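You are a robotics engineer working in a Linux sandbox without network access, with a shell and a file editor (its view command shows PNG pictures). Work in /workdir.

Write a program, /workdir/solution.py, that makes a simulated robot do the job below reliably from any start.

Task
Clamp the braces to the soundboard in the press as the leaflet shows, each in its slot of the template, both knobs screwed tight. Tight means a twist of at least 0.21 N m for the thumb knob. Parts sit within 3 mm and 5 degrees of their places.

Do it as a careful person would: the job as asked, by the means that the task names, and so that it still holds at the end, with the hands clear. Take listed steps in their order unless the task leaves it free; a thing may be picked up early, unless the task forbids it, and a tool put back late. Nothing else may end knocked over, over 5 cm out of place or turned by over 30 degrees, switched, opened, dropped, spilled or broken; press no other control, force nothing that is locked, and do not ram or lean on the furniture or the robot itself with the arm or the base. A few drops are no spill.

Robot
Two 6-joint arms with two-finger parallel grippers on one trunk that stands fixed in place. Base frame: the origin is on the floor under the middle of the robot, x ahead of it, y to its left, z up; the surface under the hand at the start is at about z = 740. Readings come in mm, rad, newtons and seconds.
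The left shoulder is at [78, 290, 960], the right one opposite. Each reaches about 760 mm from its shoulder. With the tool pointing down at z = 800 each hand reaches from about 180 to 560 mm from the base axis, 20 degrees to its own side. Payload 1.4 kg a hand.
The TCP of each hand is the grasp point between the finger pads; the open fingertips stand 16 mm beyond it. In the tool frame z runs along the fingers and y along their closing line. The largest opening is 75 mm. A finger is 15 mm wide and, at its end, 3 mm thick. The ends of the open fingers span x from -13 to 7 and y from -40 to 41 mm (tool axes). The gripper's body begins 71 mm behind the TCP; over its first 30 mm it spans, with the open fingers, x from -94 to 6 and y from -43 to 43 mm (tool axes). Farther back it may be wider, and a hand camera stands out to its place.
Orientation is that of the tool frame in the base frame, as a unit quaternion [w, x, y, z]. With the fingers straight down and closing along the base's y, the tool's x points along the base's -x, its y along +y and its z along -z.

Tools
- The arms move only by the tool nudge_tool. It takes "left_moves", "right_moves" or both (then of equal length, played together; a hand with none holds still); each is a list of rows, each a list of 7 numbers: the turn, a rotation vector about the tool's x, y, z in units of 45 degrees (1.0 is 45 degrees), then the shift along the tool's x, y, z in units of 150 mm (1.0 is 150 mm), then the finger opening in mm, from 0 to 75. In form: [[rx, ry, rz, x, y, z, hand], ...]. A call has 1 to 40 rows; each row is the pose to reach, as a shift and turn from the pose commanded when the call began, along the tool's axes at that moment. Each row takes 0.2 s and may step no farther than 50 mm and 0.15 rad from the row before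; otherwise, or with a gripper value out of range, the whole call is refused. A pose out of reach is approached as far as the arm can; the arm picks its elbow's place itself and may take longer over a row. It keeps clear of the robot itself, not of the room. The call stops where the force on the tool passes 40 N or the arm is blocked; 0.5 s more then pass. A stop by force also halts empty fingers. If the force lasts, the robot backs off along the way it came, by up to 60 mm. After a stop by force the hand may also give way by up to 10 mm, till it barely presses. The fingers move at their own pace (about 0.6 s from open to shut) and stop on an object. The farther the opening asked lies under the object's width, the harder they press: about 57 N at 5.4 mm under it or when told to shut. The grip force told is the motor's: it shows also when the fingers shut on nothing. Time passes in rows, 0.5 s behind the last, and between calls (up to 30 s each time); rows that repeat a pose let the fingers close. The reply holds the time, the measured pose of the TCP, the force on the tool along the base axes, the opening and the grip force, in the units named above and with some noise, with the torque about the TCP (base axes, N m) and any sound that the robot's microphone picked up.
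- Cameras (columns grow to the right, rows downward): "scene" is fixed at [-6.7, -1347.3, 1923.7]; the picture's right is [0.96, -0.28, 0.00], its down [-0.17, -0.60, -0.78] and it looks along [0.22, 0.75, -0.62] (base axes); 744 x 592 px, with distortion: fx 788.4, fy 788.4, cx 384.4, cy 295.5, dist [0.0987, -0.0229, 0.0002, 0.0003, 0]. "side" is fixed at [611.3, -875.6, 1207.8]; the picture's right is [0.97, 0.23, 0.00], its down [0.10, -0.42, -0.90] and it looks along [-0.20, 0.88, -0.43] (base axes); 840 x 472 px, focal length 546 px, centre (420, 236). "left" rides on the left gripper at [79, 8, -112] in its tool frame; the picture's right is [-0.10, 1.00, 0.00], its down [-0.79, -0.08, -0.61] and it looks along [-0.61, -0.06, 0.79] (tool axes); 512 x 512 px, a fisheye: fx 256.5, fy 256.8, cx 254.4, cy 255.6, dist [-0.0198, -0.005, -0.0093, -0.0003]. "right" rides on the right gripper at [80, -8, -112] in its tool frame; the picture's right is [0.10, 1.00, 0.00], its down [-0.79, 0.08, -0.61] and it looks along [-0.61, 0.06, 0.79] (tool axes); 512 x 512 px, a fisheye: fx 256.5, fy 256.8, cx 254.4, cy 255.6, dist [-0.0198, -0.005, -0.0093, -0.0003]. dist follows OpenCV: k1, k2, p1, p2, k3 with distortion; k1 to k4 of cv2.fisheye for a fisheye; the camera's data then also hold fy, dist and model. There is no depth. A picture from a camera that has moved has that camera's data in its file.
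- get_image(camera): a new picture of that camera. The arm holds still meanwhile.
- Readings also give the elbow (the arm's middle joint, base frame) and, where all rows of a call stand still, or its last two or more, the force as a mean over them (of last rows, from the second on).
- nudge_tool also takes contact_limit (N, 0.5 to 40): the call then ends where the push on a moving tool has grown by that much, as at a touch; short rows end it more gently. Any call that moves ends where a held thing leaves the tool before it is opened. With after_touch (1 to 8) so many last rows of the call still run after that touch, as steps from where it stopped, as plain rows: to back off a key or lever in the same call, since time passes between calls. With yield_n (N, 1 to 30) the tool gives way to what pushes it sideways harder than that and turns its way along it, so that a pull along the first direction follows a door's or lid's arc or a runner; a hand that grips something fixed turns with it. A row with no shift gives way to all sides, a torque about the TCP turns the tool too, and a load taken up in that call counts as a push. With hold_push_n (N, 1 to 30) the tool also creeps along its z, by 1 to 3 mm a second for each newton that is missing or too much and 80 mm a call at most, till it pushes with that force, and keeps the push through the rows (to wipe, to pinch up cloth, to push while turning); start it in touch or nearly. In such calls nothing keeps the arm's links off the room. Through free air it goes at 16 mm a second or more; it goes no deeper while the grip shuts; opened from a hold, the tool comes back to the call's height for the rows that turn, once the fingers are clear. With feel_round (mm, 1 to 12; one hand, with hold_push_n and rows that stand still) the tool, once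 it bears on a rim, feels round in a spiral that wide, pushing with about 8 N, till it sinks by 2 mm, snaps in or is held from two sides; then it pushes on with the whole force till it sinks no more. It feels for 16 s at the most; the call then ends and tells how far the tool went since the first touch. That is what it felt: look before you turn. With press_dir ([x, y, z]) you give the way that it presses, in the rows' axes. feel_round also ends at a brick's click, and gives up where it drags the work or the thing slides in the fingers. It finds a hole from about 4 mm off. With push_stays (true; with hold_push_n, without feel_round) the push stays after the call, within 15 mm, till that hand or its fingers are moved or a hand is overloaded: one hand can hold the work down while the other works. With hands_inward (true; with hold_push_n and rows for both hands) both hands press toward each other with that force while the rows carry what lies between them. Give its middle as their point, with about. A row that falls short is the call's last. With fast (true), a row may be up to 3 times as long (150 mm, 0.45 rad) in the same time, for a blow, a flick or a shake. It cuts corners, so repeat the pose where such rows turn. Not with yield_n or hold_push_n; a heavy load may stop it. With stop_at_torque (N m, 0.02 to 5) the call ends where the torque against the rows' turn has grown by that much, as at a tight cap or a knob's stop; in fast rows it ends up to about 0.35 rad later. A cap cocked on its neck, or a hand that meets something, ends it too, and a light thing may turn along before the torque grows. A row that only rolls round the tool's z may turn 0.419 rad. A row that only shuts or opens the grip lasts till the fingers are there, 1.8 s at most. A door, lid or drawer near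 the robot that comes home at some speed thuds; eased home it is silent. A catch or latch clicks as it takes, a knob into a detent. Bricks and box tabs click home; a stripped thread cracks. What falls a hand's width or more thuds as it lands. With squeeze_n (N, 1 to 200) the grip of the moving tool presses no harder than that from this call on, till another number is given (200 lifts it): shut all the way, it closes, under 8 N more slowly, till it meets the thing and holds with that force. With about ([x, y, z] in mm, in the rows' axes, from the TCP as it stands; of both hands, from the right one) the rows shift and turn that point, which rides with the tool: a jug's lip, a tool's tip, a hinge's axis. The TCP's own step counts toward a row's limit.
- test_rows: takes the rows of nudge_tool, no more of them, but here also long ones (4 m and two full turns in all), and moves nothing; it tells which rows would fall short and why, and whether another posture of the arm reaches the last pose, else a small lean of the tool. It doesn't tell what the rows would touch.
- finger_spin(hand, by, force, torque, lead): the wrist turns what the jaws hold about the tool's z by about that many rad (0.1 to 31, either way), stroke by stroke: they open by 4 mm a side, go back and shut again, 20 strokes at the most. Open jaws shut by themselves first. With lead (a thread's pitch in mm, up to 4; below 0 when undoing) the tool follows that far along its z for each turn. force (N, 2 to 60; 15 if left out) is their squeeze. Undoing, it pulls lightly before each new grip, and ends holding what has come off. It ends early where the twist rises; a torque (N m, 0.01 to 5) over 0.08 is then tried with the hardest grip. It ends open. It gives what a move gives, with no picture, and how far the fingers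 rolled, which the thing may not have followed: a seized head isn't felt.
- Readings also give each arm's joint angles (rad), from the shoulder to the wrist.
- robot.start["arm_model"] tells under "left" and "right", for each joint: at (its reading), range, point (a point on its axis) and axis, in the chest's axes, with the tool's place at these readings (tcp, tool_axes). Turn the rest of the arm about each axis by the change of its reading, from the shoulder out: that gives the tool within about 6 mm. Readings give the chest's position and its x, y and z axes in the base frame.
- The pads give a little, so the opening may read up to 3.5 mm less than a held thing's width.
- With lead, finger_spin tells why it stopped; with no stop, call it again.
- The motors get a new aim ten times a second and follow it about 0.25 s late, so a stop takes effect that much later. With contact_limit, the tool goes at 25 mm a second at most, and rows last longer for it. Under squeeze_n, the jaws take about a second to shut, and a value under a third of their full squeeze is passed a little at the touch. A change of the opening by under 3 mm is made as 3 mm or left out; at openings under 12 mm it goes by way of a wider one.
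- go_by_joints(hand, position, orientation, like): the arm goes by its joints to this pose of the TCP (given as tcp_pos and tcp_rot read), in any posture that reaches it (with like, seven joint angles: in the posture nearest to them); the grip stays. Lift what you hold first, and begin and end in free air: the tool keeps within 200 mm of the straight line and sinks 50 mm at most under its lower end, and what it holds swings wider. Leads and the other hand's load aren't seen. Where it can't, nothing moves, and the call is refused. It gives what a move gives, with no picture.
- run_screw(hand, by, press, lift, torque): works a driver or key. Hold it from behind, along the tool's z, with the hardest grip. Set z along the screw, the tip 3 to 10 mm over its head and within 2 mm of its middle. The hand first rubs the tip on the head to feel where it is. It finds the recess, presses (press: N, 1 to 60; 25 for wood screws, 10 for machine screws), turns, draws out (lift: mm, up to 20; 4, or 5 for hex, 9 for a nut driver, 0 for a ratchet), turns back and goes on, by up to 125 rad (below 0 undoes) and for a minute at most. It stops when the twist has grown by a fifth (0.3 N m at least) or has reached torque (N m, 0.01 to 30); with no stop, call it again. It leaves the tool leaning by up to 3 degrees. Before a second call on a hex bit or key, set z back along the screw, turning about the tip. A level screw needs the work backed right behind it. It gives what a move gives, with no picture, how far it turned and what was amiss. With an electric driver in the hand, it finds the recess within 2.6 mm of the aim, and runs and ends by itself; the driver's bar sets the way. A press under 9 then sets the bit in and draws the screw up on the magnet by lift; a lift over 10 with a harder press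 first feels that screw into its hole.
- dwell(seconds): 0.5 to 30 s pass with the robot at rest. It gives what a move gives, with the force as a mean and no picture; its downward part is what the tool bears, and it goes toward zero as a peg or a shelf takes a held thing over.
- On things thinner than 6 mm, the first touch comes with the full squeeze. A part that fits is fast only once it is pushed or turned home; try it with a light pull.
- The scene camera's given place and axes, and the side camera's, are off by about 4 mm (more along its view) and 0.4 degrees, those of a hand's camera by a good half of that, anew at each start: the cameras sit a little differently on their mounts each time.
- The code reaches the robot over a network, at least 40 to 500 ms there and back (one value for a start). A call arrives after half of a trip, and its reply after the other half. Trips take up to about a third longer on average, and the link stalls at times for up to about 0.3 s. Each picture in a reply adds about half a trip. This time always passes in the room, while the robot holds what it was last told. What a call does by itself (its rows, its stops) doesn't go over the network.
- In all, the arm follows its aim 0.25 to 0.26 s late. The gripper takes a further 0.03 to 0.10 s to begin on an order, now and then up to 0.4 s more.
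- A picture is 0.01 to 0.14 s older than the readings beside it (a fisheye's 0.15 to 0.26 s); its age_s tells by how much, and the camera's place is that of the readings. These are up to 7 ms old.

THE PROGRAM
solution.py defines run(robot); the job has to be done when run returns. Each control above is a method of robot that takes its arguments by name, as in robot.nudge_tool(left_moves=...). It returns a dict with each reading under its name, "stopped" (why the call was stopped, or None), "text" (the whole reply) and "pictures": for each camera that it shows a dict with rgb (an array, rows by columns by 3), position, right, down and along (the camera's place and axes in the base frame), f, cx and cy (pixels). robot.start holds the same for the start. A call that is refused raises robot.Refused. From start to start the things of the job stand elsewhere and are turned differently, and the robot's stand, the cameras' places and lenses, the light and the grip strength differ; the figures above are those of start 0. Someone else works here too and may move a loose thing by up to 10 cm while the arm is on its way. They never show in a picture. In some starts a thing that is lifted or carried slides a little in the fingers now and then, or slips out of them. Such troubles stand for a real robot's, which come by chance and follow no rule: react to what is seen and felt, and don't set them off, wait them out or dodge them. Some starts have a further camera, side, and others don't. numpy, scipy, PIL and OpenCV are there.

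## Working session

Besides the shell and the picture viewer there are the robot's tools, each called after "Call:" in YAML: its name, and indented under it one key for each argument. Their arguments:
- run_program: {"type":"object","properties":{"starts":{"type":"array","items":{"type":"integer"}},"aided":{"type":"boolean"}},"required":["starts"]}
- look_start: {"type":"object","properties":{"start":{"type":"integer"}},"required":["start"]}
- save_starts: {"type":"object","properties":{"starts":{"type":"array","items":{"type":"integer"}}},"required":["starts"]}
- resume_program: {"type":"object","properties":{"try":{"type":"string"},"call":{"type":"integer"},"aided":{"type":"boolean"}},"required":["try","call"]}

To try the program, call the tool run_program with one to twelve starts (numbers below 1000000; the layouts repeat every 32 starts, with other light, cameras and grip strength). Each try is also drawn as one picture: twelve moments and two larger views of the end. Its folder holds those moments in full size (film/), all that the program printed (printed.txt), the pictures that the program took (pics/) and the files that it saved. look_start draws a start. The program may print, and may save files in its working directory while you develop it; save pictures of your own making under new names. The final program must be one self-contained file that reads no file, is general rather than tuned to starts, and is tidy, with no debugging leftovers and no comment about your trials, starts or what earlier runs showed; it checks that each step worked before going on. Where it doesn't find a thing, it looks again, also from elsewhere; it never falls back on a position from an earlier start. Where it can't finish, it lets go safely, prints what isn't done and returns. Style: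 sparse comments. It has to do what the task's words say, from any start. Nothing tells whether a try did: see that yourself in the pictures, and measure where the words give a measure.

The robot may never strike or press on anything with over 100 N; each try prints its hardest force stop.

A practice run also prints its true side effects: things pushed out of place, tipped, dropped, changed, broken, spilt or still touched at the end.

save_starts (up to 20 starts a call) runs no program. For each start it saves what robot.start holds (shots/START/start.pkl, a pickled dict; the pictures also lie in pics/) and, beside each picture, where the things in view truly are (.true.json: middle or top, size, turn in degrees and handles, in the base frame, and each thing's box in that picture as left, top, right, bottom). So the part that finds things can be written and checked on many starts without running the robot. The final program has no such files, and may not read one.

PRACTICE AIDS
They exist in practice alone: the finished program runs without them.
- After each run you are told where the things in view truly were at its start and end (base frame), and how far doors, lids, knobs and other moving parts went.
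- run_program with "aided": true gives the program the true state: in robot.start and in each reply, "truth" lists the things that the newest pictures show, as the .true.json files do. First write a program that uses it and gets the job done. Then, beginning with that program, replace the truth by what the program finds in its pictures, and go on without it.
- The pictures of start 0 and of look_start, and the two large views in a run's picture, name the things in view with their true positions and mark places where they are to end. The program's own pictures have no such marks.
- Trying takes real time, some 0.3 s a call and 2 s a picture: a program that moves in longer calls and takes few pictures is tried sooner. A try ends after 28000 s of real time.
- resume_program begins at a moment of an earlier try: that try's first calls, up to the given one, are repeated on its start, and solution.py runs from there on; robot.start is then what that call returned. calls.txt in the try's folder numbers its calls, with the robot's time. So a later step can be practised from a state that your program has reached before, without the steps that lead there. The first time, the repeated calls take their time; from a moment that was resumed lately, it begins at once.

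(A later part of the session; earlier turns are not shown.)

Call:
run_program:
  starts: [0,5,8,11,12,16,20,22,24,25,26,29]

```text
start 0: the program ran to its end; ended at 140 s after 87 calls; force stops 0; side effects: none; picture: runs/007_start0/film.png
truly, at the start (base frame, mm): spruce soundboard middle [378.0, 399.0, 765.0], turned 180.0 degrees; orange template middle [404.0, -168.0, 767.0], turned 180.0 degrees; cross brace middle [244.0, -252.0, 748.0], turned 46.0 degrees; cross brace middle [316.0, -332.0, 752.0], turned 2.0 degrees; tail block middle [695.0, -229.0, 748.0], turned -65.0 degrees; fan brace middle [594.0, -402.0, 748.0], turned -176.0 degrees; fan brace middle [488.0, -389.0, 748.0], turned -176.0 degrees; fan brace middle [611.0, -182.0, 748.0], turned 98.0 degrees; clear caul middle [306.0, 104.0, 757.0], turned -91.0 degrees; thumb knob middle [599.0, 425.0, 748.0], turned -78.0 degrees; thumb knob middle [520.0, 573.0, 748.0], turned 87.0 degrees; press base middle [485.0, 90.0, 774.0], turned -90.0 degrees; brace holder middle [410.0, -309.0, 743.0], turned -88.0 degrees; soundboard rest middle [363.0, 399.0, 752.0], turned -90.0 degrees; template rest middle [389.0, -168.0, 752.0], turned -90.0 degrees
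truly, at the end (base frame, mm): spruce soundboard middle [378.0, 399.0, 765.0], turned 180.0 degrees; orange template middle [404.0, -168.0, 767.0], turned 180.0 degrees; cross brace middle [244.0, -252.0, 748.0], turned 46.0 degrees; cross brace middle [316.0, -332.0, 752.0], turned 2.0 degrees; tail block middle [695.0, -229.0, 748.0], turned -65.0 degrees; fan brace middle [594.0, -402.0, 748.0], turned -176.0 degrees; fan brace middle [488.0, -389.0, 748.0], turned -176.0 degrees; fan brace middle [611.0, -182.0, 748.0], turned 98.0 degrees; clear caul middle [306.0, 104.0, 757.0], turned -91.0 degrees; thumb knob middle [599.0, 425.0, 748.0], turned -78.0 degrees; thumb knob middle [520.0, 573.0, 748.0], turned 87.0 degrees; press base middle [485.0, 90.0, 774.0], turned -90.0 degrees; soundboard rest middle [363.0, 399.0, 752.0], turned -90.0 degrees; brace holder middle [410.0, -309.0, 743.0], turned -88.0 degrees; template rest middle [389.0, -168.0, 752.0], turned -90.0 degrees; leaflet middle [752.0, 45.0, 873.0], turned -85.0 degrees
[48s c29 p11] press [483.63  92.86 764.  ] 90.43257226138431 12
[52s c31 p12] template [ 402.42 -166.7   764.44] 0.016362010045407056 713 0.9958100558659218
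[74s c46 p16] 2.8(45) 0.6(5) 0.7(5) 0.6(5) 0.3(6) 0.3() [-0.03  0.15  0.32]
[87s c54 p16] 2.7(456) 0.6(56) 0.5(6) 0.6(56) 0.5(6) 0.4(6) [ 0.27 -0.37 -0.43]
[100s c62 p16] 0.9(56) 0.4(56) 0.4(6) 0.4(6) 0.4(6) 0.5(6) [0.84 0.38 0.07]
[[0.42 1.2  1.   0.87 0.86 0.67]
 [0.37 1.34 0.6  0.7  0.79 0.73]]
[106s c65 p17] soundboard [371.48 403.16 764.86] 0.495085523789175 348 0.9747899159663865
[124s c77 p21] 4.7(246) 1.8(2456) 0.3() [-0.11 -0.03 -0.28]
[135s c84 p21] 3.0(456) 1.2(46) 1.1(46) 0.7(56) 0.6(6) 0.6() [ 0.27 -0.11 -0.78]
[140s c87 p21] 3.0(46) 0.6() [-0.55  0.07 -0.36]
[[0.37 1.37 1.   0.95 0.83 0.71]
 [0.29 1.07 0.57 0.61 0.75 0.6 ]]

start 5: the program ran to its end; ended at 162 s after 81 calls; force stops 0; side effects: none; picture: runs/007_start5/film.png
truly, at the start (base frame, mm): spruce soundboard middle [540.0, 373.0, 765.0], turned 179.0 degrees; orange template middle [464.0, -202.0, 767.0], turned -180.0 degrees; cross brace middle [420.0, -296.0, 748.0], turned 6.0 degrees; cross brace middle [557.0, -489.0, 748.0], turned -129.0 degrees; tail block middle [712.0, -337.0, 748.0], turned 11.0 degrees; fan brace middle [650.0, -159.0, 748.0], turned -88.0 degrees; fan brace middle [549.0, -413.0, 743.0], turned 14.0 degrees; fan brace middle [392.0, -448.0, 748.0], turned 170.0 degrees; clear caul middle [358.0, 38.0, 757.0], turned -94.0 degrees; thumb knob middle [317.0, 381.0, 748.0], turned -120.0 degrees; thumb knob middle [345.0, 264.0, 748.0], turned 141.0 degrees; press base middle [535.0, 40.0, 774.0], turned -90.0 degrees; brace holder middle [454.0, -352.0, 743.0], turned -90.0 degrees; template rest middle [449.0, -201.0, 752.0], turned -90.0 degrees; soundboard rest middle [525.0, 373.0, 752.0], turned -91.0 degrees
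truly, at the end (base frame, mm): spruce soundboard middle [540.0, 373.0, 765.0], turned 179.0 degrees; orange template middle [464.0, -202.0, 767.0], turned -180.0 degrees; cross brace middle [420.0, -296.0, 748.0], turned 6.0 degrees; cross brace middle [557.0, -489.0, 748.0], turned -129.0 degrees; tail block middle [712.0, -337.0, 748.0], turned 11.0 degrees; fan brace middle [650.0, -159.0, 748.0], turned -88.0 degrees; fan brace middle [549.0, -413.0, 743.0], turned 14.0 degrees; fan brace middle [392.0, -448.0, 748.0], turned 170.0 degrees; clear caul middle [358.0, 38.0, 757.0], turned -94.0 degrees; thumb knob middle [317.0, 381.0, 748.0], turned -120.0 degrees; thumb knob middle [345.0, 264.0, 748.0], turned 141.0 degrees; press base middle [535.0, 40.0, 774.0], turned -90.0 degrees; soundboard rest middle [525.0, 373.0, 752.0], turned -91.0 degrees; brace holder middle [454.0, -352.0, 743.0], turned -90.0 degrees; template rest middle [449.0, -201.0, 752.0], turned -90.0 degrees; leaflet middle [799.0, -44.0, 873.0], turned -98.0 degrees
[59s c29 p11] press [534.33  30.99 764.  ] 88.96980116137212 12
[64s c31 p12] template [ 453.69 -208.55  763.75] -0.47260744323060916 716 1.0
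[86s c43 p16] 3.1(46) 1.3(46) 0.6() [-0.11 -0.06 -0.87]
[99s c49 p16] 2.8(4) 1.0(6) 1.1(6) 1.1(6) 1.0() [ 0.15  0.4  -1.42]
[114s c57 p16] 2.4(456) 2.5(45) 0.6(56) 0.8(4) 0.8(6) 0.6(6) [-0.26 -0.08 -0.5 ]
[[0.44 1.2  1.   0.47 0.68 0.8 ]
 [0.35 1.45 0.31 0.72 0.65 0.76]]
[122s c60 p17] soundboard [541.04 366.48 765.15] -2.186998026065007 343 0.997093023255814
[146s c73 p21] 4.8(456) 1.4(456) 0.3(6) 0.2() [-0.05 -0.01  0.17]
[150s c75 p21] 0.8() [ 0.13  0.18 -1.2 ]
[162s c81 p21] 1.8(45) 1.0(45) 0.9(4) 0.6(6) 0.5() [-0.02 -0.07 -0.74]
[[0.44 1.2  1.   0.82 0.74 0.66]
 [0.41 1.22 0.64 0.75 0.96 0.55]]

start 8: the program ran to its end; ended at 173 s after 96 calls; force stops 0; side effects: none; picture: runs/007_start8/film.png
truly, at the start (base frame, mm): spruce soundboard middle [503.0, 285.0, 765.0], turned -179.0 degrees; orange template middle [503.0, -283.0, 767.0], turned 179.0 degrees; cross brace middle [335.0, -238.0, 748.0], turned 92.0 degrees; cross brace middle [438.0, -491.0, 748.0], turned -173.0 degrees; tail block middle [654.0, -333.0, 748.0], turned 14.0 degrees; fan brace middle [719.0, -224.0, 748.0], turned -127.0 degrees; fan brace middle [387.0, -458.0, 748.0], turned -177.0 degrees; fan brace middle [738.0, -417.0, 748.0], turned -175.0 degrees; clear caul middle [387.0, -3.0, 757.0], turned -91.0 degrees; thumb knob middle [725.0, 181.0, 748.0], turned -42.0 degrees; thumb knob middle [420.0, 440.0, 748.0], turned 54.0 degrees; soundboard rest middle [488.0, 285.0, 752.0], turned -89.0 degrees; brace holder middle [504.0, -402.0, 743.0], turned -90.0 degrees; template rest middle [488.0, -282.0, 752.0], turned -91.0 degrees
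truly, at the end (base frame, mm): spruce soundboard middle [503.0, 285.0, 765.0], turned -179.0 degrees; orange template middle [503.0, -283.0, 767.0], turned 179.0 degrees; cross brace middle [335.0, -238.0, 748.0], turned 92.0 degrees; cross brace middle [438.0, -491.0, 748.0], turned -173.0 degrees; tail block middle [654.0, -333.0, 748.0], turned 14.0 degrees; fan brace middle [719.0, -224.0, 748.0], turned -127.0 degrees; fan brace middle [387.0, -458.0, 748.0], turned -177.0 degrees; fan brace middle [738.0, -417.0, 748.0], turned -175.0 degrees; clear caul middle [387.0, -3.0, 757.0], turned -91.0 degrees; thumb knob middle [725.0, 181.0, 748.0], turned -42.0 degrees; thumb knob middle [420.0, 440.0, 748.0], turned 54.0 degrees; press base middle [585.0, -10.0, 774.0], turned -90.0 degrees; soundboard rest middle [488.0, 285.0, 752.0], turned -89.0 degrees; brace holder middle [504.0, -402.0, 743.0], turned -90.0 degrees; template rest middle [488.0, -282.0, 752.0], turned -91.0 degrees; leaflet middle [893.0, -69.0, 873.0], turned -86.0 degrees
[52s c29 p11] press [569.63  -9.31 764.  ] 90.08273193294842 12
[57s c31 p12] template [ 487.61 -281.63  764.96] -1.1327493027679185 714 0.9972067039106145
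[84s c47 p16] 1.9(46) 1.1(46) 1.1(6) 1.2(6) 1.2(256) 1.5(26) [-1.03  0.5  -2.86]
[98s c55 p16] 1.0(45) 1.9(4) 0.7(4) 2.0(4) 0.7(5) 0.4(6) [ 0.05 -0.09  0.36]
[113s c63 p16] 3.1(46) 1.7(256) 1.2(6) 1.6(256) 1.6(246) 1.8(256) [-1.13  0.39 -2.31]
[[0.33 1.98 1.   0.6  0.86 0.71]
 [0.35 1.37 0.57 0.52 0.87 0.64]]
[120s c66 p17] soundboard [488.18 289.29 766.52] 1.458372410325564 357 1.0
[144s c80 p21] 5.8(245) 2.9(245) 3.5(26) 1.5(46) 0.5() [-0.16 -0.32  0.46]
[159s c88 p21] 4.1(456) 1.5(46) 2.4(45) 1.7(45) 2.3(46) 1.1(56) [-0.24 -0.81 -1.1 ]
[173s c96 p21] 2.0(456) 1.0(46) 3.1(456) 1.1(45) 0.8(46) 0.8(56) [ 0.25 -0.41  0.59]
[[0.44 1.76 1.   0.7  0.59 0.66]
 [0.36 0.95 0.6  0.85 0.58 0.67]]

start 11: the program ran to its end; ended at 154 s after 92 calls; force stops 0; side effects: none; picture: runs/007_start11/film.png
truly, at the start (base frame, mm): spruce soundboard middle [581.0, 317.0, 765.0], turned 179.0 degrees; orange template middle [558.0, -205.0, 767.0], turned 178.0 degrees; cross brace middle [402.0, -205.0, 748.0], turned -82.0 degrees; cross brace middle [574.0, -437.0, 748.0], turned 99.0 degrees; tail block middle [533.0, -274.0, 748.0], turned -18.0 degrees; fan brace middle [758.0, -458.0, 748.0], turned 149.0 degrees; fan brace middle [438.0, -439.0, 748.0], turned 13.0 degrees; fan brace middle [753.0, -274.0, 748.0], turned -50.0 degrees; clear caul middle [443.0, 46.0, 757.0], turned -92.0 degrees; thumb knob middle [389.0, 315.0, 748.0], turned -47.0 degrees; thumb knob middle [416.0, 467.0, 748.0], turned -170.0 degrees; soundboard rest middle [566.0, 318.0, 752.0], turned -91.0 degrees; brace holder middle [563.0, -350.0, 743.0], turned -89.0 degrees; press base middle [635.0, 40.0, 774.0], turned -90.0 degrees
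truly, at the end (base frame, mm): spruce soundboard middle [581.0, 317.0, 765.0], turned 179.0 degrees; orange template middle [558.0, -205.0, 767.0], turned 178.0 degrees; cross brace middle [402.0, -205.0, 748.0], turned -82.0 degrees; cross brace middle [574.0, -437.0, 748.0], turned 99.0 degrees; tail block middle [533.0, -274.0, 748.0], turned -18.0 degrees; fan brace middle [758.0, -458.0, 748.0], turned 149.0 degrees; fan brace middle [438.0, -439.0, 748.0], turned 13.0 degrees; fan brace middle [753.0, -274.0, 748.0], turned -50.0 degrees; clear caul middle [443.0, 46.0, 757.0], turned -92.0 degrees; thumb knob middle [389.0, 315.0, 748.0], turned -47.0 degrees; thumb knob middle [416.0, 467.0, 748.0], turned -170.0 degrees; press base middle [635.0, 40.0, 774.0], turned -90.0 degrees; soundboard rest middle [566.0, 318.0, 752.0], turned -91.0 degrees; template rest middle [543.0, -204.0, 752.0], turned -92.0 degrees; leaflet middle [906.0, 12.0, 873.0], turned -106.0 degrees; brace holder middle [563.0, -350.0, 743.0], turned -89.0 degrees
[49s c29 p11] press [636.02  32.85 764.  ] 89.43561988598312 12
[52s c31 p12] template [ 554.55 -211.08  764.69] -2.5543444250607696 699 0.9762569832402235
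[78s c47 p16] 39.1(2346) 10.9(356) 13.7(2456) 12.6(346) 6.1(346) 7.6(346) [1.92 0.76 9.5 ]
[92s c55 p16] 23.7(2346) 6.6(346) 11.4(345) 10.0(346) 10.4(345) 5.3(345) [ 3.86  1.59 15.72]
[105s c63 p16] 23.8(345) 5.4(34) 4.0(3456) 3.5(45) 3.4(46) 4.4(356) [-3.3  -2.13 -4.39]
[[0.37 1.   1.   0.05 0.72 0.68]
 [0.35 1.14 0.05 0.56 0.77 0.62]]
[112s c66 p17] soundboard [582.05 315.09 765.24] -1.4223866444080053 353 0.988795518207283
[136s c82 p21] 12.3(45) 4.0(346) 5.6(36) 1.9(34) 3.7(35) 1.6(36) [ -7.31   2.71 -11.27]
[141s c84 p21] 4.5() [-1.06  1.72  6.72]
[154s c92 p21] 3.4(3456) 11.4(345) 1.6(345) 1.0(6) 4.0(345) 5.8(345) [-2.03  1.18 -3.99]
[[0.41 1.2  1.56 0.86 0.74 0.55]
 [0.44 1.54 2.31 0.87 0.82 0.58]]

start 12: the program ran to its end; ended at 142 s after 89 calls; force stops 0; side effects: none; picture: runs/007_start12/film.png
truly, at the start (base frame, mm): spruce soundboard middle [395.0, 212.0, 765.0], turned 179.0 degrees; orange template middle [410.0, -319.0, 767.0], turned 180.0 degrees; cross brace middle [287.0, -243.0, 748.0], turned -5.0 degrees; cross brace middle [707.0, -438.0, 748.0], turned 103.0 degrees; tail block middle [509.0, -562.0, 748.0], turned -68.0 degrees; fan brace middle [416.0, -530.0, 748.0], turned 152.0 degrees; fan brace middle [261.0, -361.0, 748.0], turned -104.0 degrees; fan brace middle [561.0, -409.0, 748.0], turned -24.0 degrees; clear caul middle [314.0, -55.0, 757.0], turned -93.0 degrees; thumb knob middle [477.0, 412.0, 748.0], turned 31.0 degrees; thumb knob middle [543.0, 199.0, 748.0], turned 21.0 degrees; template rest middle [395.0, -318.0, 752.0], turned -90.0 degrees; brace holder middle [404.0, -452.0, 743.0], turned -90.0 degrees; soundboard rest middle [380.0, 212.0, 752.0], turned -91.0 degrees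; press base middle [485.0, -60.0, 774.0], turned -90.0 degrees
truly, at the end (base frame, mm): spruce soundboard middle [395.0, 212.0, 765.0], turned 179.0 degrees; orange template middle [410.0, -319.0, 767.0], turned 180.0 degrees; cross brace middle [287.0, -243.0, 748.0], turned -5.0 degrees; cross brace middle [707.0, -438.0, 748.0], turned 103.0 degrees; tail block middle [509.0, -562.0, 748.0], turned -68.0 degrees; fan brace middle [416.0, -530.0, 748.0], turned 152.0 degrees; fan brace middle [261.0, -361.0, 748.0], turned -104.0 degrees; fan brace middle [561.0, -409.0, 748.0], turned -24.0 degrees; clear caul middle [314.0, -55.0, 757.0], turned -93.0 degrees; thumb knob middle [477.0, 412.0, 748.0], turned 31.0 degrees; thumb knob middle [543.0, 199.0, 748.0], turned 21.0 degrees; press base middle [485.0, -60.0, 774.0], turned -90.0 degrees; soundboard rest middle [380.0, 212.0, 752.0], turned -91.0 degrees; brace holder middle [404.0, -452.0, 743.0], turned -90.0 degrees; template rest middle [395.0, -318.0, 752.0], turned -90.0 degrees; leaflet middle [742.0, 55.0, 873.0], turned -99.0 degrees
[48s c29 p11] press [500.58 -75.06 764.  ] 88.13306489855233 12
[52s c31 p12] template [ 415.08 -331.65  764.44] -1.9641979193205703 707 0.9874301675977654
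[72s c45 p16] 4.4(4) 1.2(456) 0.8(45) 0.2(6) 0.2() [-0.05  0.04 -0.24]
[85s c53 p16] 1.9(256) 1.5(2) 1.4(256) 1.2(26) 0.6(56) 0.5(6) [-0.08  0.22 -0.68]
[93s c58 p16] 0.7(5) 0.4(5) 0.2(6) 0.2() [0.01 0.05 0.29]
[[0.4  1.78 1.   1.27 0.8  0.76]
 [0.33 0.97 1.   0.66 0.69 0.7 ]]
[100s c61 p17] soundboard [413.63 203.14 765.15] -2.2126357598716906 351 0.9831932773109243
[121s c76 p21] 3.3(46) 0.8(56) 0.8(6) 0.8(6) 0.8(6) 0.8() [ 0.5  -0.12 -1.03]
[130s c81 p21] 1.5(45) 2.0(4) 0.4(5) 0.2() [ 0.17  0.18 -0.06]
[142s c89 p21] 1.7(456) 0.7(6) 0.8(6) 0.5(6) 0.4(6) 0.6(6) [ 0.16 -0.17 -0.44]
[[0.39 1.2  1.   0.95 0.77 0.69]
 [0.34 1.14 0.82 0.65 0.58 0.66]]

start 16: the program ran to its end; ended at 149 s after 93 calls; force stops 0; side effects: none; picture: runs/007_start16/film.png
truly, at the start (base frame, mm): spruce soundboard middle [522.0, 282.0, 765.0], turned 174.0 degrees; orange template middle [440.0, -278.0, 767.0], turned 177.0 degrees; cross brace middle [459.0, -562.0, 748.0], turned 20.0 degrees; cross brace middle [515.0, -216.0, 748.0], turned 179.0 degrees; tail block middle [646.0, -497.0, 748.0], turned 115.0 degrees; fan brace middle [456.0, -495.0, 748.0], turned -173.0 degrees; fan brace middle [749.0, -224.0, 748.0], turned 61.0 degrees; fan brace middle [368.0, -482.0, 748.0], turned 51.0 degrees; clear caul middle [337.0, -6.0, 757.0], turned -91.0 degrees; thumb knob middle [542.0, 431.0, 748.0], turned 0.0 degrees; thumb knob middle [384.0, 475.0, 748.0], turned 61.0 degrees; brace holder middle [454.0, -402.0, 743.0], turned -90.0 degrees; soundboard rest middle [507.0, 283.0, 752.0], turned -96.0 degrees; template rest middle [425.0, -277.0, 752.0], turned -93.0 degrees
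truly, at the end (base frame, mm): spruce soundboard middle [522.0, 282.0, 765.0], turned 174.0 degrees; orange template middle [440.0, -278.0, 767.0], turned 177.0 degrees; cross brace middle [459.0, -562.0, 748.0], turned 20.0 degrees; cross brace middle [515.0, -216.0, 748.0], turned 179.0 degrees; tail block middle [646.0, -497.0, 748.0], turned 115.0 degrees; fan brace middle [456.0, -495.0, 748.0], turned -173.0 degrees; fan brace middle [749.0, -224.0, 748.0], turned 61.0 degrees; fan brace middle [368.0, -482.0, 748.0], turned 51.0 degrees; clear caul middle [337.0, -6.0, 757.0], turned -91.0 degrees; thumb knob middle [542.0, 431.0, 748.0], turned 0.0 degrees; thumb knob middle [384.0, 475.0, 748.0], turned 61.0 degrees; press base middle [535.0, -10.0, 774.0], turned -90.0 degrees; soundboard rest middle [507.0, 283.0, 752.0], turned -96.0 degrees; brace holder middle [454.0, -402.0, 743.0], turned -90.0 degrees; template rest middle [425.0, -277.0, 752.0], turned -93.0 degrees; leaflet middle [810.0, 41.0, 873.0], turned -90.0 degrees
[47s c29 p11] press [534.69  -1.97 764.  ] 90.72418213675435 12
[51s c31 p12] template [ 442.34 -272.24  764.74] -2.355383761929422 714 0.9972067039106145
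[75s c47 p16] 3.2(2456) 1.5(2456) 2.3(245) 1.3(26) 1.2(56) 1.1(6) [ 0.03 -0.29 -1.82]
[86s c54 p16] 2.4(456) 0.6(6) 0.9(56) 0.9(56) 0.7(6) 0.8() [0.22 0.1  1.01]
[97s c61 p16] 2.0(56) 0.7(6) 0.8(6) 0.8(6) 0.7(6) 0.7() [-0.1   0.21  1.03]
[[0.53 1.8  1.   0.95 1.02 0.76]
 [0.35 1.27 0.76 0.53 0.76 0.6 ]]
[104s c64 p17] soundboard [514.23 293.52 764.83] -4.804426761838393 357 1.0
[123s c77 p21] 2.9(456) 1.8(5) 0.5(6) 0.4() [-0.01 -0.16 -0.13]
[136s c85 p21] 2.0(4) 1.2(46) 0.5(6) 0.3(6) 0.4(5) 0.5(5) [-0.19 -0.03 -0.15]
[149s c93 p21] 1.0(46) 1.2(4) 0.7(56) 0.4(6) 0.5(6) 0.6(5) [0.   0.2  0.33]
[[0.42 1.2  1.   0.68 0.81 0.56]
 [0.38 1.4  0.55 0.62 0.9  0.58]]

start 20: the program ran to its end; ended at 126 s after 85 calls; force stops 0; side effects: none; picture: runs/007_start20/film.png
truly, at the start (base frame, mm): spruce soundboard middle [435.0, 298.0, 765.0], turned -169.0 degrees; orange template middle [514.0, -258.0, 767.0], turned 180.0 degrees; cross brace middle [286.0, -502.0, 748.0], turned -54.0 degrees; cross brace middle [282.0, -259.0, 748.0], turned 150.0 degrees; tail block middle [591.0, -454.0, 748.0], turned -71.0 degrees; fan brace middle [479.0, -555.0, 748.0], turned -165.0 degrees; fan brace middle [500.0, -462.0, 743.0], turned -14.0 degrees; fan brace middle [663.0, -307.0, 748.0], turned 32.0 degrees; clear caul middle [292.0, -16.0, 757.0], turned 79.0 degrees; thumb knob middle [576.0, 228.0, 748.0], turned 136.0 degrees; thumb knob middle [273.0, 298.0, 748.0], turned -49.0 degrees; brace holder middle [404.0, -402.0, 743.0], turned -90.0 degrees; template rest middle [499.0, -257.0, 752.0], turned -90.0 degrees; press base middle [485.0, -10.0, 774.0], turned -90.0 degrees; soundboard rest middle [420.0, 295.0, 752.0], turned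 -79.0 degrees
truly, at the end (base frame, mm): spruce soundboard middle [435.0, 298.0, 765.0], turned -169.0 degrees; orange template middle [514.0, -258.0, 767.0], turned 180.0 degrees; cross brace middle [286.0, -502.0, 748.0], turned -54.0 degrees; cross brace middle [282.0, -259.0, 748.0], turned 150.0 degrees; tail block middle [591.0, -454.0, 748.0], turned -71.0 degrees; fan brace middle [479.0, -555.0, 748.0], turned -165.0 degrees; fan brace middle [500.0, -462.0, 743.0], turned -14.0 degrees; fan brace middle [663.0, -307.0, 748.0], turned 32.0 degrees; clear caul middle [292.0, -16.0, 757.0], turned 79.0 degrees; thumb knob middle [576.0, 228.0, 748.0], turned 136.0 degrees; thumb knob middle [273.0, 298.0, 748.0], turned -49.0 degrees; press base middle [485.0, -10.0, 774.0], turned -90.0 degrees; soundboard rest middle [420.0, 295.0, 752.0], turned -79.0 degrees; brace holder middle [404.0, -402.0, 743.0], turned -90.0 degrees; leaflet middle [748.0, 121.0, 873.0], turned -79.0 degrees; template rest middle [499.0, -257.0, 752.0], turned -90.0 degrees
[44s c29 p11] press [493.05  -7.72 764.  ] 90.16907646311918 12
[48s c31 p12] template [ 520.96 -258.18  764.7 ] -0.14156093503008874 675 0.9427374301675978
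[67s c45 p16] 4.0(246) 1.8(45) 1.5(246) 1.0(56) 0.9() [ 0.25  0.24 -1.45]
[77s c52 p16] 3.2(46) 1.1(4) 0.5(56) 0.4(6) 0.5(6) 0.4() [ 0.04 -0.15 -0.44]
[85s c57 p16] 0.4(6) 0.6(56) 0.3(6) 0.3() [ 0.2   0.02 -0.26]
[[0.47 1.38 1.   1.11 0.88 0.59]
 [0.35 1.05 0.84 0.83 0.86 0.72]]
[91s c60 p17] soundboard [438.23 302.98 764.52] 11.366806529172496 346 0.9801699716713881
[107s c72 p21] 3.8(246) 2.0(456) 1.1() [ 0.09 -0.18 -1.72]
[117s c79 p21] 3.5(4) 1.0(456) 0.7(6) 0.6(6) 0.7(5) 0.6() [ 0.31 -0.04 -0.08]
[126s c85 p21] 1.2(45) 0.3(6) 0.6(56) 1.0(5) 0.4() [ 0.05 -0.29 -0.08]
[[0.37 1.34 1.   0.93 0.61 0.68]
 [0.37 1.21 0.56 0.71 0.73 0.78]]

start 22: the program ran to its end; ended at 132 s after 86 calls; force stops 0; side effects: none; picture: runs/007_start22/film.png
truly, at the start (base frame, mm): spruce soundboard middle [469.0, 363.0, 765.0], turned -177.0 degrees; orange template middle [469.0, -213.0, 767.0], turned 180.0 degrees; cross brace middle [360.0, -331.0, 752.0], turned 0.0 degrees; cross brace middle [310.0, -481.0, 748.0], turned -128.0 degrees; tail block middle [286.0, -163.0, 748.0], turned -173.0 degrees; fan brace middle [478.0, -298.0, 748.0], turned -170.0 degrees; fan brace middle [483.0, -463.0, 748.0], turned 29.0 degrees; fan brace middle [705.0, -389.0, 748.0], turned 52.0 degrees; clear caul middle [367.0, 46.0, 757.0], turned -88.0 degrees; thumb knob middle [391.0, 519.0, 748.0], turned -140.0 degrees; thumb knob middle [701.0, 283.0, 748.0], turned -120.0 degrees; press base middle [535.0, 40.0, 774.0], turned -90.0 degrees; brace holder middle [454.0, -352.0, 743.0], turned -90.0 degrees; soundboard rest middle [454.0, 362.0, 752.0], turned -87.0 degrees; template rest middle [454.0, -213.0, 752.0], turned -90.0 degrees
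truly, at the end (base frame, mm): spruce soundboard middle [469.0, 363.0, 765.0], turned -177.0 degrees; orange template middle [469.0, -213.0, 767.0], turned 180.0 degrees; cross brace middle [360.0, -331.0, 752.0], turned 0.0 degrees; cross brace middle [310.0, -481.0, 748.0], turned -128.0 degrees; tail block middle [286.0, -163.0, 748.0], turned -173.0 degrees; fan brace middle [478.0, -298.0, 748.0], turned -170.0 degrees; fan brace middle [483.0, -463.0, 748.0], turned 29.0 degrees; fan brace middle [705.0, -389.0, 748.0], turned 52.0 degrees; clear caul middle [367.0, 46.0, 757.0], turned -88.0 degrees; thumb knob middle [391.0, 519.0, 748.0], turned -140.0 degrees; thumb knob middle [701.0, 283.0, 748.0], turned -120.0 degrees; press base middle [535.0, 40.0, 774.0], turned -90.0 degrees; soundboard rest middle [454.0, 362.0, 752.0], turned -87.0 degrees; brace holder middle [454.0, -352.0, 743.0], turned -90.0 degrees; template rest middle [454.0, -213.0, 752.0], turned -90.0 degrees; leaflet middle [801.0, -25.0, 873.0], turned -87.0 degrees
[46s c29 p11] press [529.25  41.14 764.  ] 90.0310961291982 12
[49s c31 p12] template [ 461.19 -211.28  764.67] -0.3795793513029666 713 0.9958100558659218
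[70s c46 p16] 3.7(456) 1.0(6) 1.0(6) 1.5(5) 1.0(6) 0.9() [ 0.14 -0.03 -1.37]
[82s c54 p16] 1.2(4) 1.9(4) 1.3(56) 1.0(46) 1.1(46) 0.9(6) [ 0.1   0.36 -1.39]
[92s c60 p16] 1.7(24) 0.6(56) 0.5(6) 0.6(5) 0.5() [0.28 0.23 0.14]
[[0.37 1.33 1.   1.13 0.8  0.68]
 [0.35 1.29 0.96 0.69 0.83 0.6 ]]
[98s c63 p17] soundboard [459.16 367.68 764.58] 3.3810254885180915 351 0.9831932773109243
[115s c75 p21] 2.7(45) 0.7(5) 0.4() [-0.27 -0.11  0.56]
[127s c83 p21] 2.6(456) 0.6(56) 0.4(6) 0.5(5) 0.6(5) 0.8(5) [ 0.52  0.51 -0.02]
[132s c86 p21] 0.7(5) 0.6() [-0.02  0.05 -0.88]
[[0.4  1.2  1.   1.16 0.69 0.7 ]
 [0.41 1.29 0.8  0.7  0.68 0.7 ]]

start 24: the program ran to its end; ended at 146 s after 89 calls; force stops 0; side effects: none; picture: runs/007_start24/film.png
truly, at the start (base frame, mm): spruce soundboard middle [462.0, 227.0, 765.0], turned 173.0 degrees; orange template middle [450.0, -332.0, 767.0], turned -172.0 degrees; cross brace middle [391.0, -580.0, 748.0], turned -98.0 degrees; cross brace middle [323.0, -564.0, 748.0], turned -77.0 degrees; tail block middle [527.0, -567.0, 748.0], turned 69.0 degrees; fan brace middle [532.0, -254.0, 748.0], turned 4.0 degrees; fan brace middle [425.0, -506.0, 748.0], turned -13.0 degrees; fan brace middle [602.0, -517.0, 743.0], turned 160.0 degrees; clear caul middle [363.0, -71.0, 757.0], turned -93.0 degrees; thumb knob middle [353.0, 389.0, 748.0], turned 43.0 degrees; thumb knob middle [605.0, 424.0, 748.0], turned 150.0 degrees; template rest middle [435.0, -334.0, 752.0], turned -82.0 degrees; soundboard rest middle [447.0, 229.0, 752.0], turned -97.0 degrees; brace holder middle [454.0, -452.0, 743.0], turned -90.0 degrees; press base middle [535.0, -60.0, 774.0], turned -90.0 degrees
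truly, at the end (base frame, mm): spruce soundboard middle [462.0, 227.0, 765.0], turned 173.0 degrees; orange template middle [450.0, -332.0, 767.0], turned -172.0 degrees; cross brace middle [391.0, -580.0, 748.0], turned -98.0 degrees; cross brace middle [323.0, -564.0, 748.0], turned -77.0 degrees; tail block middle [527.0, -567.0, 748.0], turned 69.0 degrees; fan brace middle [532.0, -254.0, 748.0], turned 4.0 degrees; fan brace middle [425.0, -506.0, 748.0], turned -13.0 degrees; fan brace middle [602.0, -517.0, 743.0], turned 160.0 degrees; clear caul middle [363.0, -71.0, 757.0], turned -93.0 degrees; thumb knob middle [605.0, 424.0, 748.0], turned 150.0 degrees; press base middle [535.0, -60.0, 774.0], turned -90.0 degrees; soundboard rest middle [447.0, 229.0, 752.0], turned -97.0 degrees; brace holder middle [454.0, -452.0, 743.0], turned -90.0 degrees; template rest middle [435.0, -334.0, 752.0], turned -82.0 degrees; leaflet middle [753.0, -122.0, 873.0], turned -91.0 degrees
[49s c29 p11] press [533.87 -62.54 764.  ] 89.72677616184467 12
[53s c31 p12] template [ 445.79 -335.26  764.51] 7.850782363942721 712 0.994413407821229
[76s c47 p16] 4.4(245) 1.5(25) 1.5(25) 1.5(45) 1.4(45) 1.1(26) [-0.45 -0.06 -1.65]
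[84s c52 p16] 2.2(45) 1.0(46) 0.5(6) 0.4() [-0.16 -0.21 -0.51]
[91s c56 p16] 1.9(4) 0.9(6) 0.8() [-0.33 -0.22  1.2 ]
[[0.48 1.79 1.   0.97 1.07 0.79]
 [0.35 1.38 0.47 0.59 0.73 0.61]]
[98s c59 p17] soundboard [459.63 227.97 765.02] -6.9227866953103305 355 0.9943977591036415
[122s c75 p21] 2.9(245) 1.5(245) 1.2(46) 1.4(26) 1.0(56) 0.8(46) [-0.81 -0.3  -0.7 ]
[136s c83 p21] 2.1(256) 1.6(26) 1.3(5) 1.3(26) 3.7(246) 2.1(246) [-0.38  0.5  -1.2 ]
[146s c89 p21] 2.4(456) 1.0(56) 0.6(6) 0.9(6) 0.9() [-0.42  0.03 -1.28]
[[0.35 2.04 1.   0.89 0.62 0.61]
 [0.47 1.32 0.87 0.69 0.83 0.64]]

start 25: the program ran to its end; ended at 138 s after 91 calls; force stops 0; side effects: none; picture: runs/007_start25/film.png
truly, at the start (base frame, mm): spruce soundboard middle [401.0, 191.0, 765.0], turned 170.0 degrees; orange template middle [460.0, -369.0, 767.0], turned 180.0 degrees; cross brace middle [307.0, -328.0, 748.0], turned 149.0 degrees; cross brace middle [668.0, -577.0, 748.0], turned 80.0 degrees; tail block middle [474.0, -575.0, 748.0], turned 136.0 degrees; fan brace middle [425.0, -644.0, 748.0], turned 49.0 degrees; fan brace middle [637.0, -337.0, 748.0], turned 77.0 degrees; fan brace middle [388.0, -450.0, 748.0], turned 11.0 degrees; clear caul middle [374.0, -119.0, 757.0], turned -91.0 degrees; thumb knob middle [284.0, -118.0, 748.0], turned 97.0 degrees; thumb knob middle [574.0, 346.0, 748.0], turned -125.0 degrees; soundboard rest middle [386.0, 193.0, 752.0], turned -100.0 degrees; template rest middle [445.0, -368.0, 752.0], turned -90.0 degrees; press base middle [535.0, -110.0, 774.0], turned -90.0 degrees; brace holder middle [454.0, -502.0, 743.0], turned -90.0 degrees
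truly, at the end (base frame, mm): spruce soundboard middle [401.0, 191.0, 765.0], turned 170.0 degrees; orange template middle [460.0, -369.0, 767.0], turned 180.0 degrees; cross brace middle [307.0, -328.0, 748.0], turned 149.0 degrees; cross brace middle [668.0, -577.0, 748.0], turned 80.0 degrees; tail block middle [474.0, -575.0, 748.0], turned 136.0 degrees; fan brace middle [425.0, -644.0, 748.0], turned 49.0 degrees; fan brace middle [637.0, -337.0, 748.0], turned 77.0 degrees; fan brace middle [388.0, -450.0, 748.0], turned 11.0 degrees; clear caul middle [374.0, -119.0, 757.0], turned -91.0 degrees; thumb knob middle [284.0, -118.0, 748.0], turned 97.0 degrees; thumb knob middle [574.0, 346.0, 748.0], turned -125.0 degrees; press base middle [535.0, -110.0, 774.0], turned -90.0 degrees; soundboard rest middle [386.0, 193.0, 752.0], turned -100.0 degrees; brace holder middle [454.0, -502.0, 743.0], turned -90.0 degrees; template rest middle [445.0, -368.0, 752.0], turned -90.0 degrees; leaflet middle [784.0, -161.0, 873.0], turned -86.0 degrees
[45s c29 p11] press [ 533.85 -107.66  764.  ] 90.33271268116418 12
[49s c31 p12] template [ 458.58 -367.44  764.98] 0.37626898390871183 713 0.9958100558659218
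[70s c47 p16] 3.9(24) 2.0(2) 1.9(2) 1.2(45) 0.5(5) 0.5(6) [-0.11  0.27 -0.29]
[81s c54 p16] 1.1(56) 1.1(6) 0.9(56) 1.5(56) 0.9(5) 0.9() [ 0.09  0.15 -1.44]
[89s c59 p16] 1.9(45) 1.6(45) 0.9(56) 1.0() [0.34 0.04 1.41]
[[0.42 1.71 1.   0.83 0.71 0.61]
 [0.39 0.95 0.91 0.52 0.56 0.32]]
[96s c62 p17] soundboard [396.35 196.18 765.05] -9.431563895185882 296 0.9966329966329966
[117s c78 p21] 6.6(3456) 2.6(5) 1.6(4) 3.6(3) 1.7(45) 1.8(46) [ 1.58 -1.32 -0.86]
[130s c86 p21] 9.4(3456) 3.7(356) 2.7(3) 3.4(356) 0.9(56) 0.9(56) [ 2.12 -2.18  7.16]
[138s c91 p21] 11.7(34) 1.4(45) 3.2(346) 0.8() [-0.13  0.08  1.09]
[[0.56 1.2  1.3  0.86 0.64 0.76]
 [0.35 0.3  1.05 0.62 0.78 0.76]]

start 26: the program ran to its end; ended at 145 s after 85 calls; force stops 0; side effects: none; picture: runs/007_start26/film.png
truly, at the start (base frame, mm): spruce soundboard middle [362.0, 170.0, 765.0], turned 175.0 degrees; orange template middle [410.0, -369.0, 767.0], turned 180.0 degrees; cross brace middle [290.0, -454.0, 748.0], turned 179.0 degrees; cross brace middle [420.0, -610.0, 748.0], turned 163.0 degrees; tail block middle [254.0, -603.0, 748.0], turned 48.0 degrees; fan brace middle [344.0, -603.0, 748.0], turned 82.0 degrees; fan brace middle [639.0, -536.0, 748.0], turned -29.0 degrees; fan brace middle [667.0, -442.0, 748.0], turned -149.0 degrees; clear caul middle [283.0, -126.0, 757.0], turned -89.0 degrees; thumb knob middle [414.0, 264.0, 748.0], turned -117.0 degrees; thumb knob middle [402.0, 324.0, 748.0], turned -150.0 degrees; template rest middle [395.0, -368.0, 752.0], turned -90.0 degrees; brace holder middle [404.0, -502.0, 743.0], turned -90.0 degrees; press base middle [485.0, -110.0, 774.0], turned -90.0 degrees; soundboard rest middle [347.0, 171.0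, 752.0], turned -95.0 degrees
truly, at the end (base frame, mm): spruce soundboard middle [362.0, 170.0, 765.0], turned 175.0 degrees; orange template middle [410.0, -369.0, 767.0], turned 180.0 degrees; cross brace middle [290.0, -454.0, 748.0], turned 179.0 degrees; cross brace middle [420.0, -610.0, 748.0], turned 163.0 degrees; tail block middle [254.0, -603.0, 748.0], turned 48.0 degrees; fan brace middle [344.0, -603.0, 748.0], turned 82.0 degrees; fan brace middle [639.0, -536.0, 748.0], turned -29.0 degrees; fan brace middle [667.0, -442.0, 748.0], turned -149.0 degrees; clear caul middle [283.0, -126.0, 757.0], turned -89.0 degrees; thumb knob middle [414.0, 264.0, 748.0], turned -117.0 degrees; thumb knob middle [402.0, 324.0, 748.0], turned -150.0 degrees; press base middle [485.0, -110.0, 774.0], turned -90.0 degrees; soundboard rest middle [347.0, 171.0, 752.0], turned -95.0 degrees; brace holder middle [404.0, -502.0, 743.0], turned -90.0 degrees; template rest middle [395.0, -368.0, 752.0], turned -90.0 degrees; leaflet middle [769.0, 1.0, 873.0], turned -86.0 degrees
[52s c29 p11] press [ 486.96 -116.54  764.  ] 88.85988894332023 12
[56s c31 p12] template [ 403.8  -374.41  764.65] -1.199174212337678 712 0.994413407821229
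[80s c47 p16] 4.0(246) 1.9(2456) 0.9(45) 1.7(4) 1.3(4) 0.7(6) [ 0.49 -0.06 -0.58]
[88s c51 p16] 2.3(46) 0.6(6) 0.6() [ 0.14  0.22 -0.86]
[96s c56 p16] 2.5(4) 0.5(56) 0.5(6) 0.4() [-0.13 -0.05 -0.5 ]
[[0.33 1.54 1.   0.96 0.86 0.47]
 [0.35 0.94 0.58 0.62 0.7  0.64]]
[102s c59 p17] soundboard [367.09 169.72 765.23] -5.553193086915689 343 0.9607843137254902
[126s c74 p21] 1.8(4) 2.2(45) 0.4(6) 0.4(6) 0.6(5) 0.4() [ 0.2  -0.2  -0.34]
[138s c81 p21] 5.3(456) 1.5(56) 1.0(5) 0.9(6) 0.9(56) 0.8() [ 0.3   0.12 -1.15]
[145s c85 p21] 0.8(5) 0.7(6) 0.6() [ 0.05 -0.17  0.76]
[[0.43 1.2  1.   0.99 0.65 0.81]
 [0.41 1.36 0.64 0.74 0.68 0.74]]

start 29: the program ran to its end; ended at 149 s after 92 calls; force stops 0; side effects: none; picture: runs/007_start29/film.png
truly, at the start (base frame, mm): spruce soundboard middle [402.0, 378.0, 765.0], turned 177.0 degrees; orange template middle [458.0, -165.0, 767.0], turned 179.0 degrees; cross brace middle [663.0, -366.0, 748.0], turned -118.0 degrees; cross brace middle [674.0, -265.0, 748.0], turned 130.0 degrees; tail block middle [531.0, -323.0, 752.0], turned -4.0 degrees; fan brace middle [445.0, -275.0, 752.0], turned -4.0 degrees; fan brace middle [295.0, -123.0, 748.0], turned 26.0 degrees; fan brace middle [443.0, -385.0, 748.0], turned 141.0 degrees; clear caul middle [352.0, 99.0, 757.0], turned -93.0 degrees; thumb knob middle [422.0, 576.0, 748.0], turned -137.0 degrees; thumb knob middle [389.0, 464.0, 748.0], turned 145.0 degrees; brace holder middle [430.0, -295.0, 743.0], turned -94.0 degrees; press base middle [535.0, 90.0, 774.0], turned -90.0 degrees; soundboard rest middle [387.0, 379.0, 752.0], turned -93.0 degrees; template rest middle [443.0, -164.0, 752.0], turned -91.0 degrees
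truly, at the end (base frame, mm): spruce soundboard middle [402.0, 378.0, 765.0], turned 177.0 degrees; orange template middle [458.0, -165.0, 767.0], turned 179.0 degrees; cross brace middle [663.0, -366.0, 748.0], turned -118.0 degrees; cross brace middle [674.0, -265.0, 748.0], turned 130.0 degrees; tail block middle [531.0, -323.0, 752.0], turned -4.0 degrees; fan brace middle [445.0, -275.0, 752.0], turned -4.0 degrees; fan brace middle [295.0, -123.0, 748.0], turned 26.0 degrees; fan brace middle [443.0, -385.0, 748.0], turned 141.0 degrees; clear caul middle [352.0, 99.0, 757.0], turned -93.0 degrees; thumb knob middle [422.0, 576.0, 748.0], turned -137.0 degrees; press base middle [535.0, 90.0, 774.0], turned -90.0 degrees; soundboard rest middle [387.0, 379.0, 752.0], turned -93.0 degrees; brace holder middle [430.0, -295.0, 743.0], turned -94.0 degrees; template rest middle [443.0, -164.0, 752.0], turned -91.0 degrees; leaflet middle [800.0, 3.0, 873.0], turned -91.0 degrees
[48s c29 p11] press [533.35  97.03 764.  ] 90.96837867033051 12
[52s c31 p12] template [ 458.07 -159.19  764.71] -0.3501404591434004 712 0.994413407821229
[76s c47 p16] 6.4(356) 3.6(346) 3.9(36) 1.3(6) 1.3(346) 5.2(346) [-0.42 -0.45 -1.68]
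[87s c54 p16] 7.4(345) 1.6(45) 1.3(4) 0.6(6) 0.6(56) 0.2() [-0.05 -0.07 -0.16]
[100s c62 p16] 2.1(346) 1.9(26) 2.2(346) 2.4(356) 2.2(45) 2.2(45) [ 0.   -0.47  0.32]
[[0.44 1.35 1.51 0.75 0.88 0.65]
 [0.38 1.56 0.77 0.72 0.54 0.76]]
[107s c65 p17] soundboard [390.95 385.82 764.75] -2.209529490550027 283 0.9464882943143813
[125s c77 p21] 3.5(45) 2.5(4) 0.9() [-0.15 -0.02 -1.43]
[136s c84 p21] 2.7(45) 1.7(45) 0.8(6) 0.6(6) 1.1(56) 0.5() [0.07 0.08 0.62]
[149s c92 p21] 1.8(456) 0.7(6) 0.9(56) 0.8(5) 0.9(5) 0.8(5) [ 0.48  0.4  -0.64]
[[0.39 1.2  1.   1.04 0.67 0.57]
 [0.38 1.26 0.64 0.65 0.73 0.8 ]]
```

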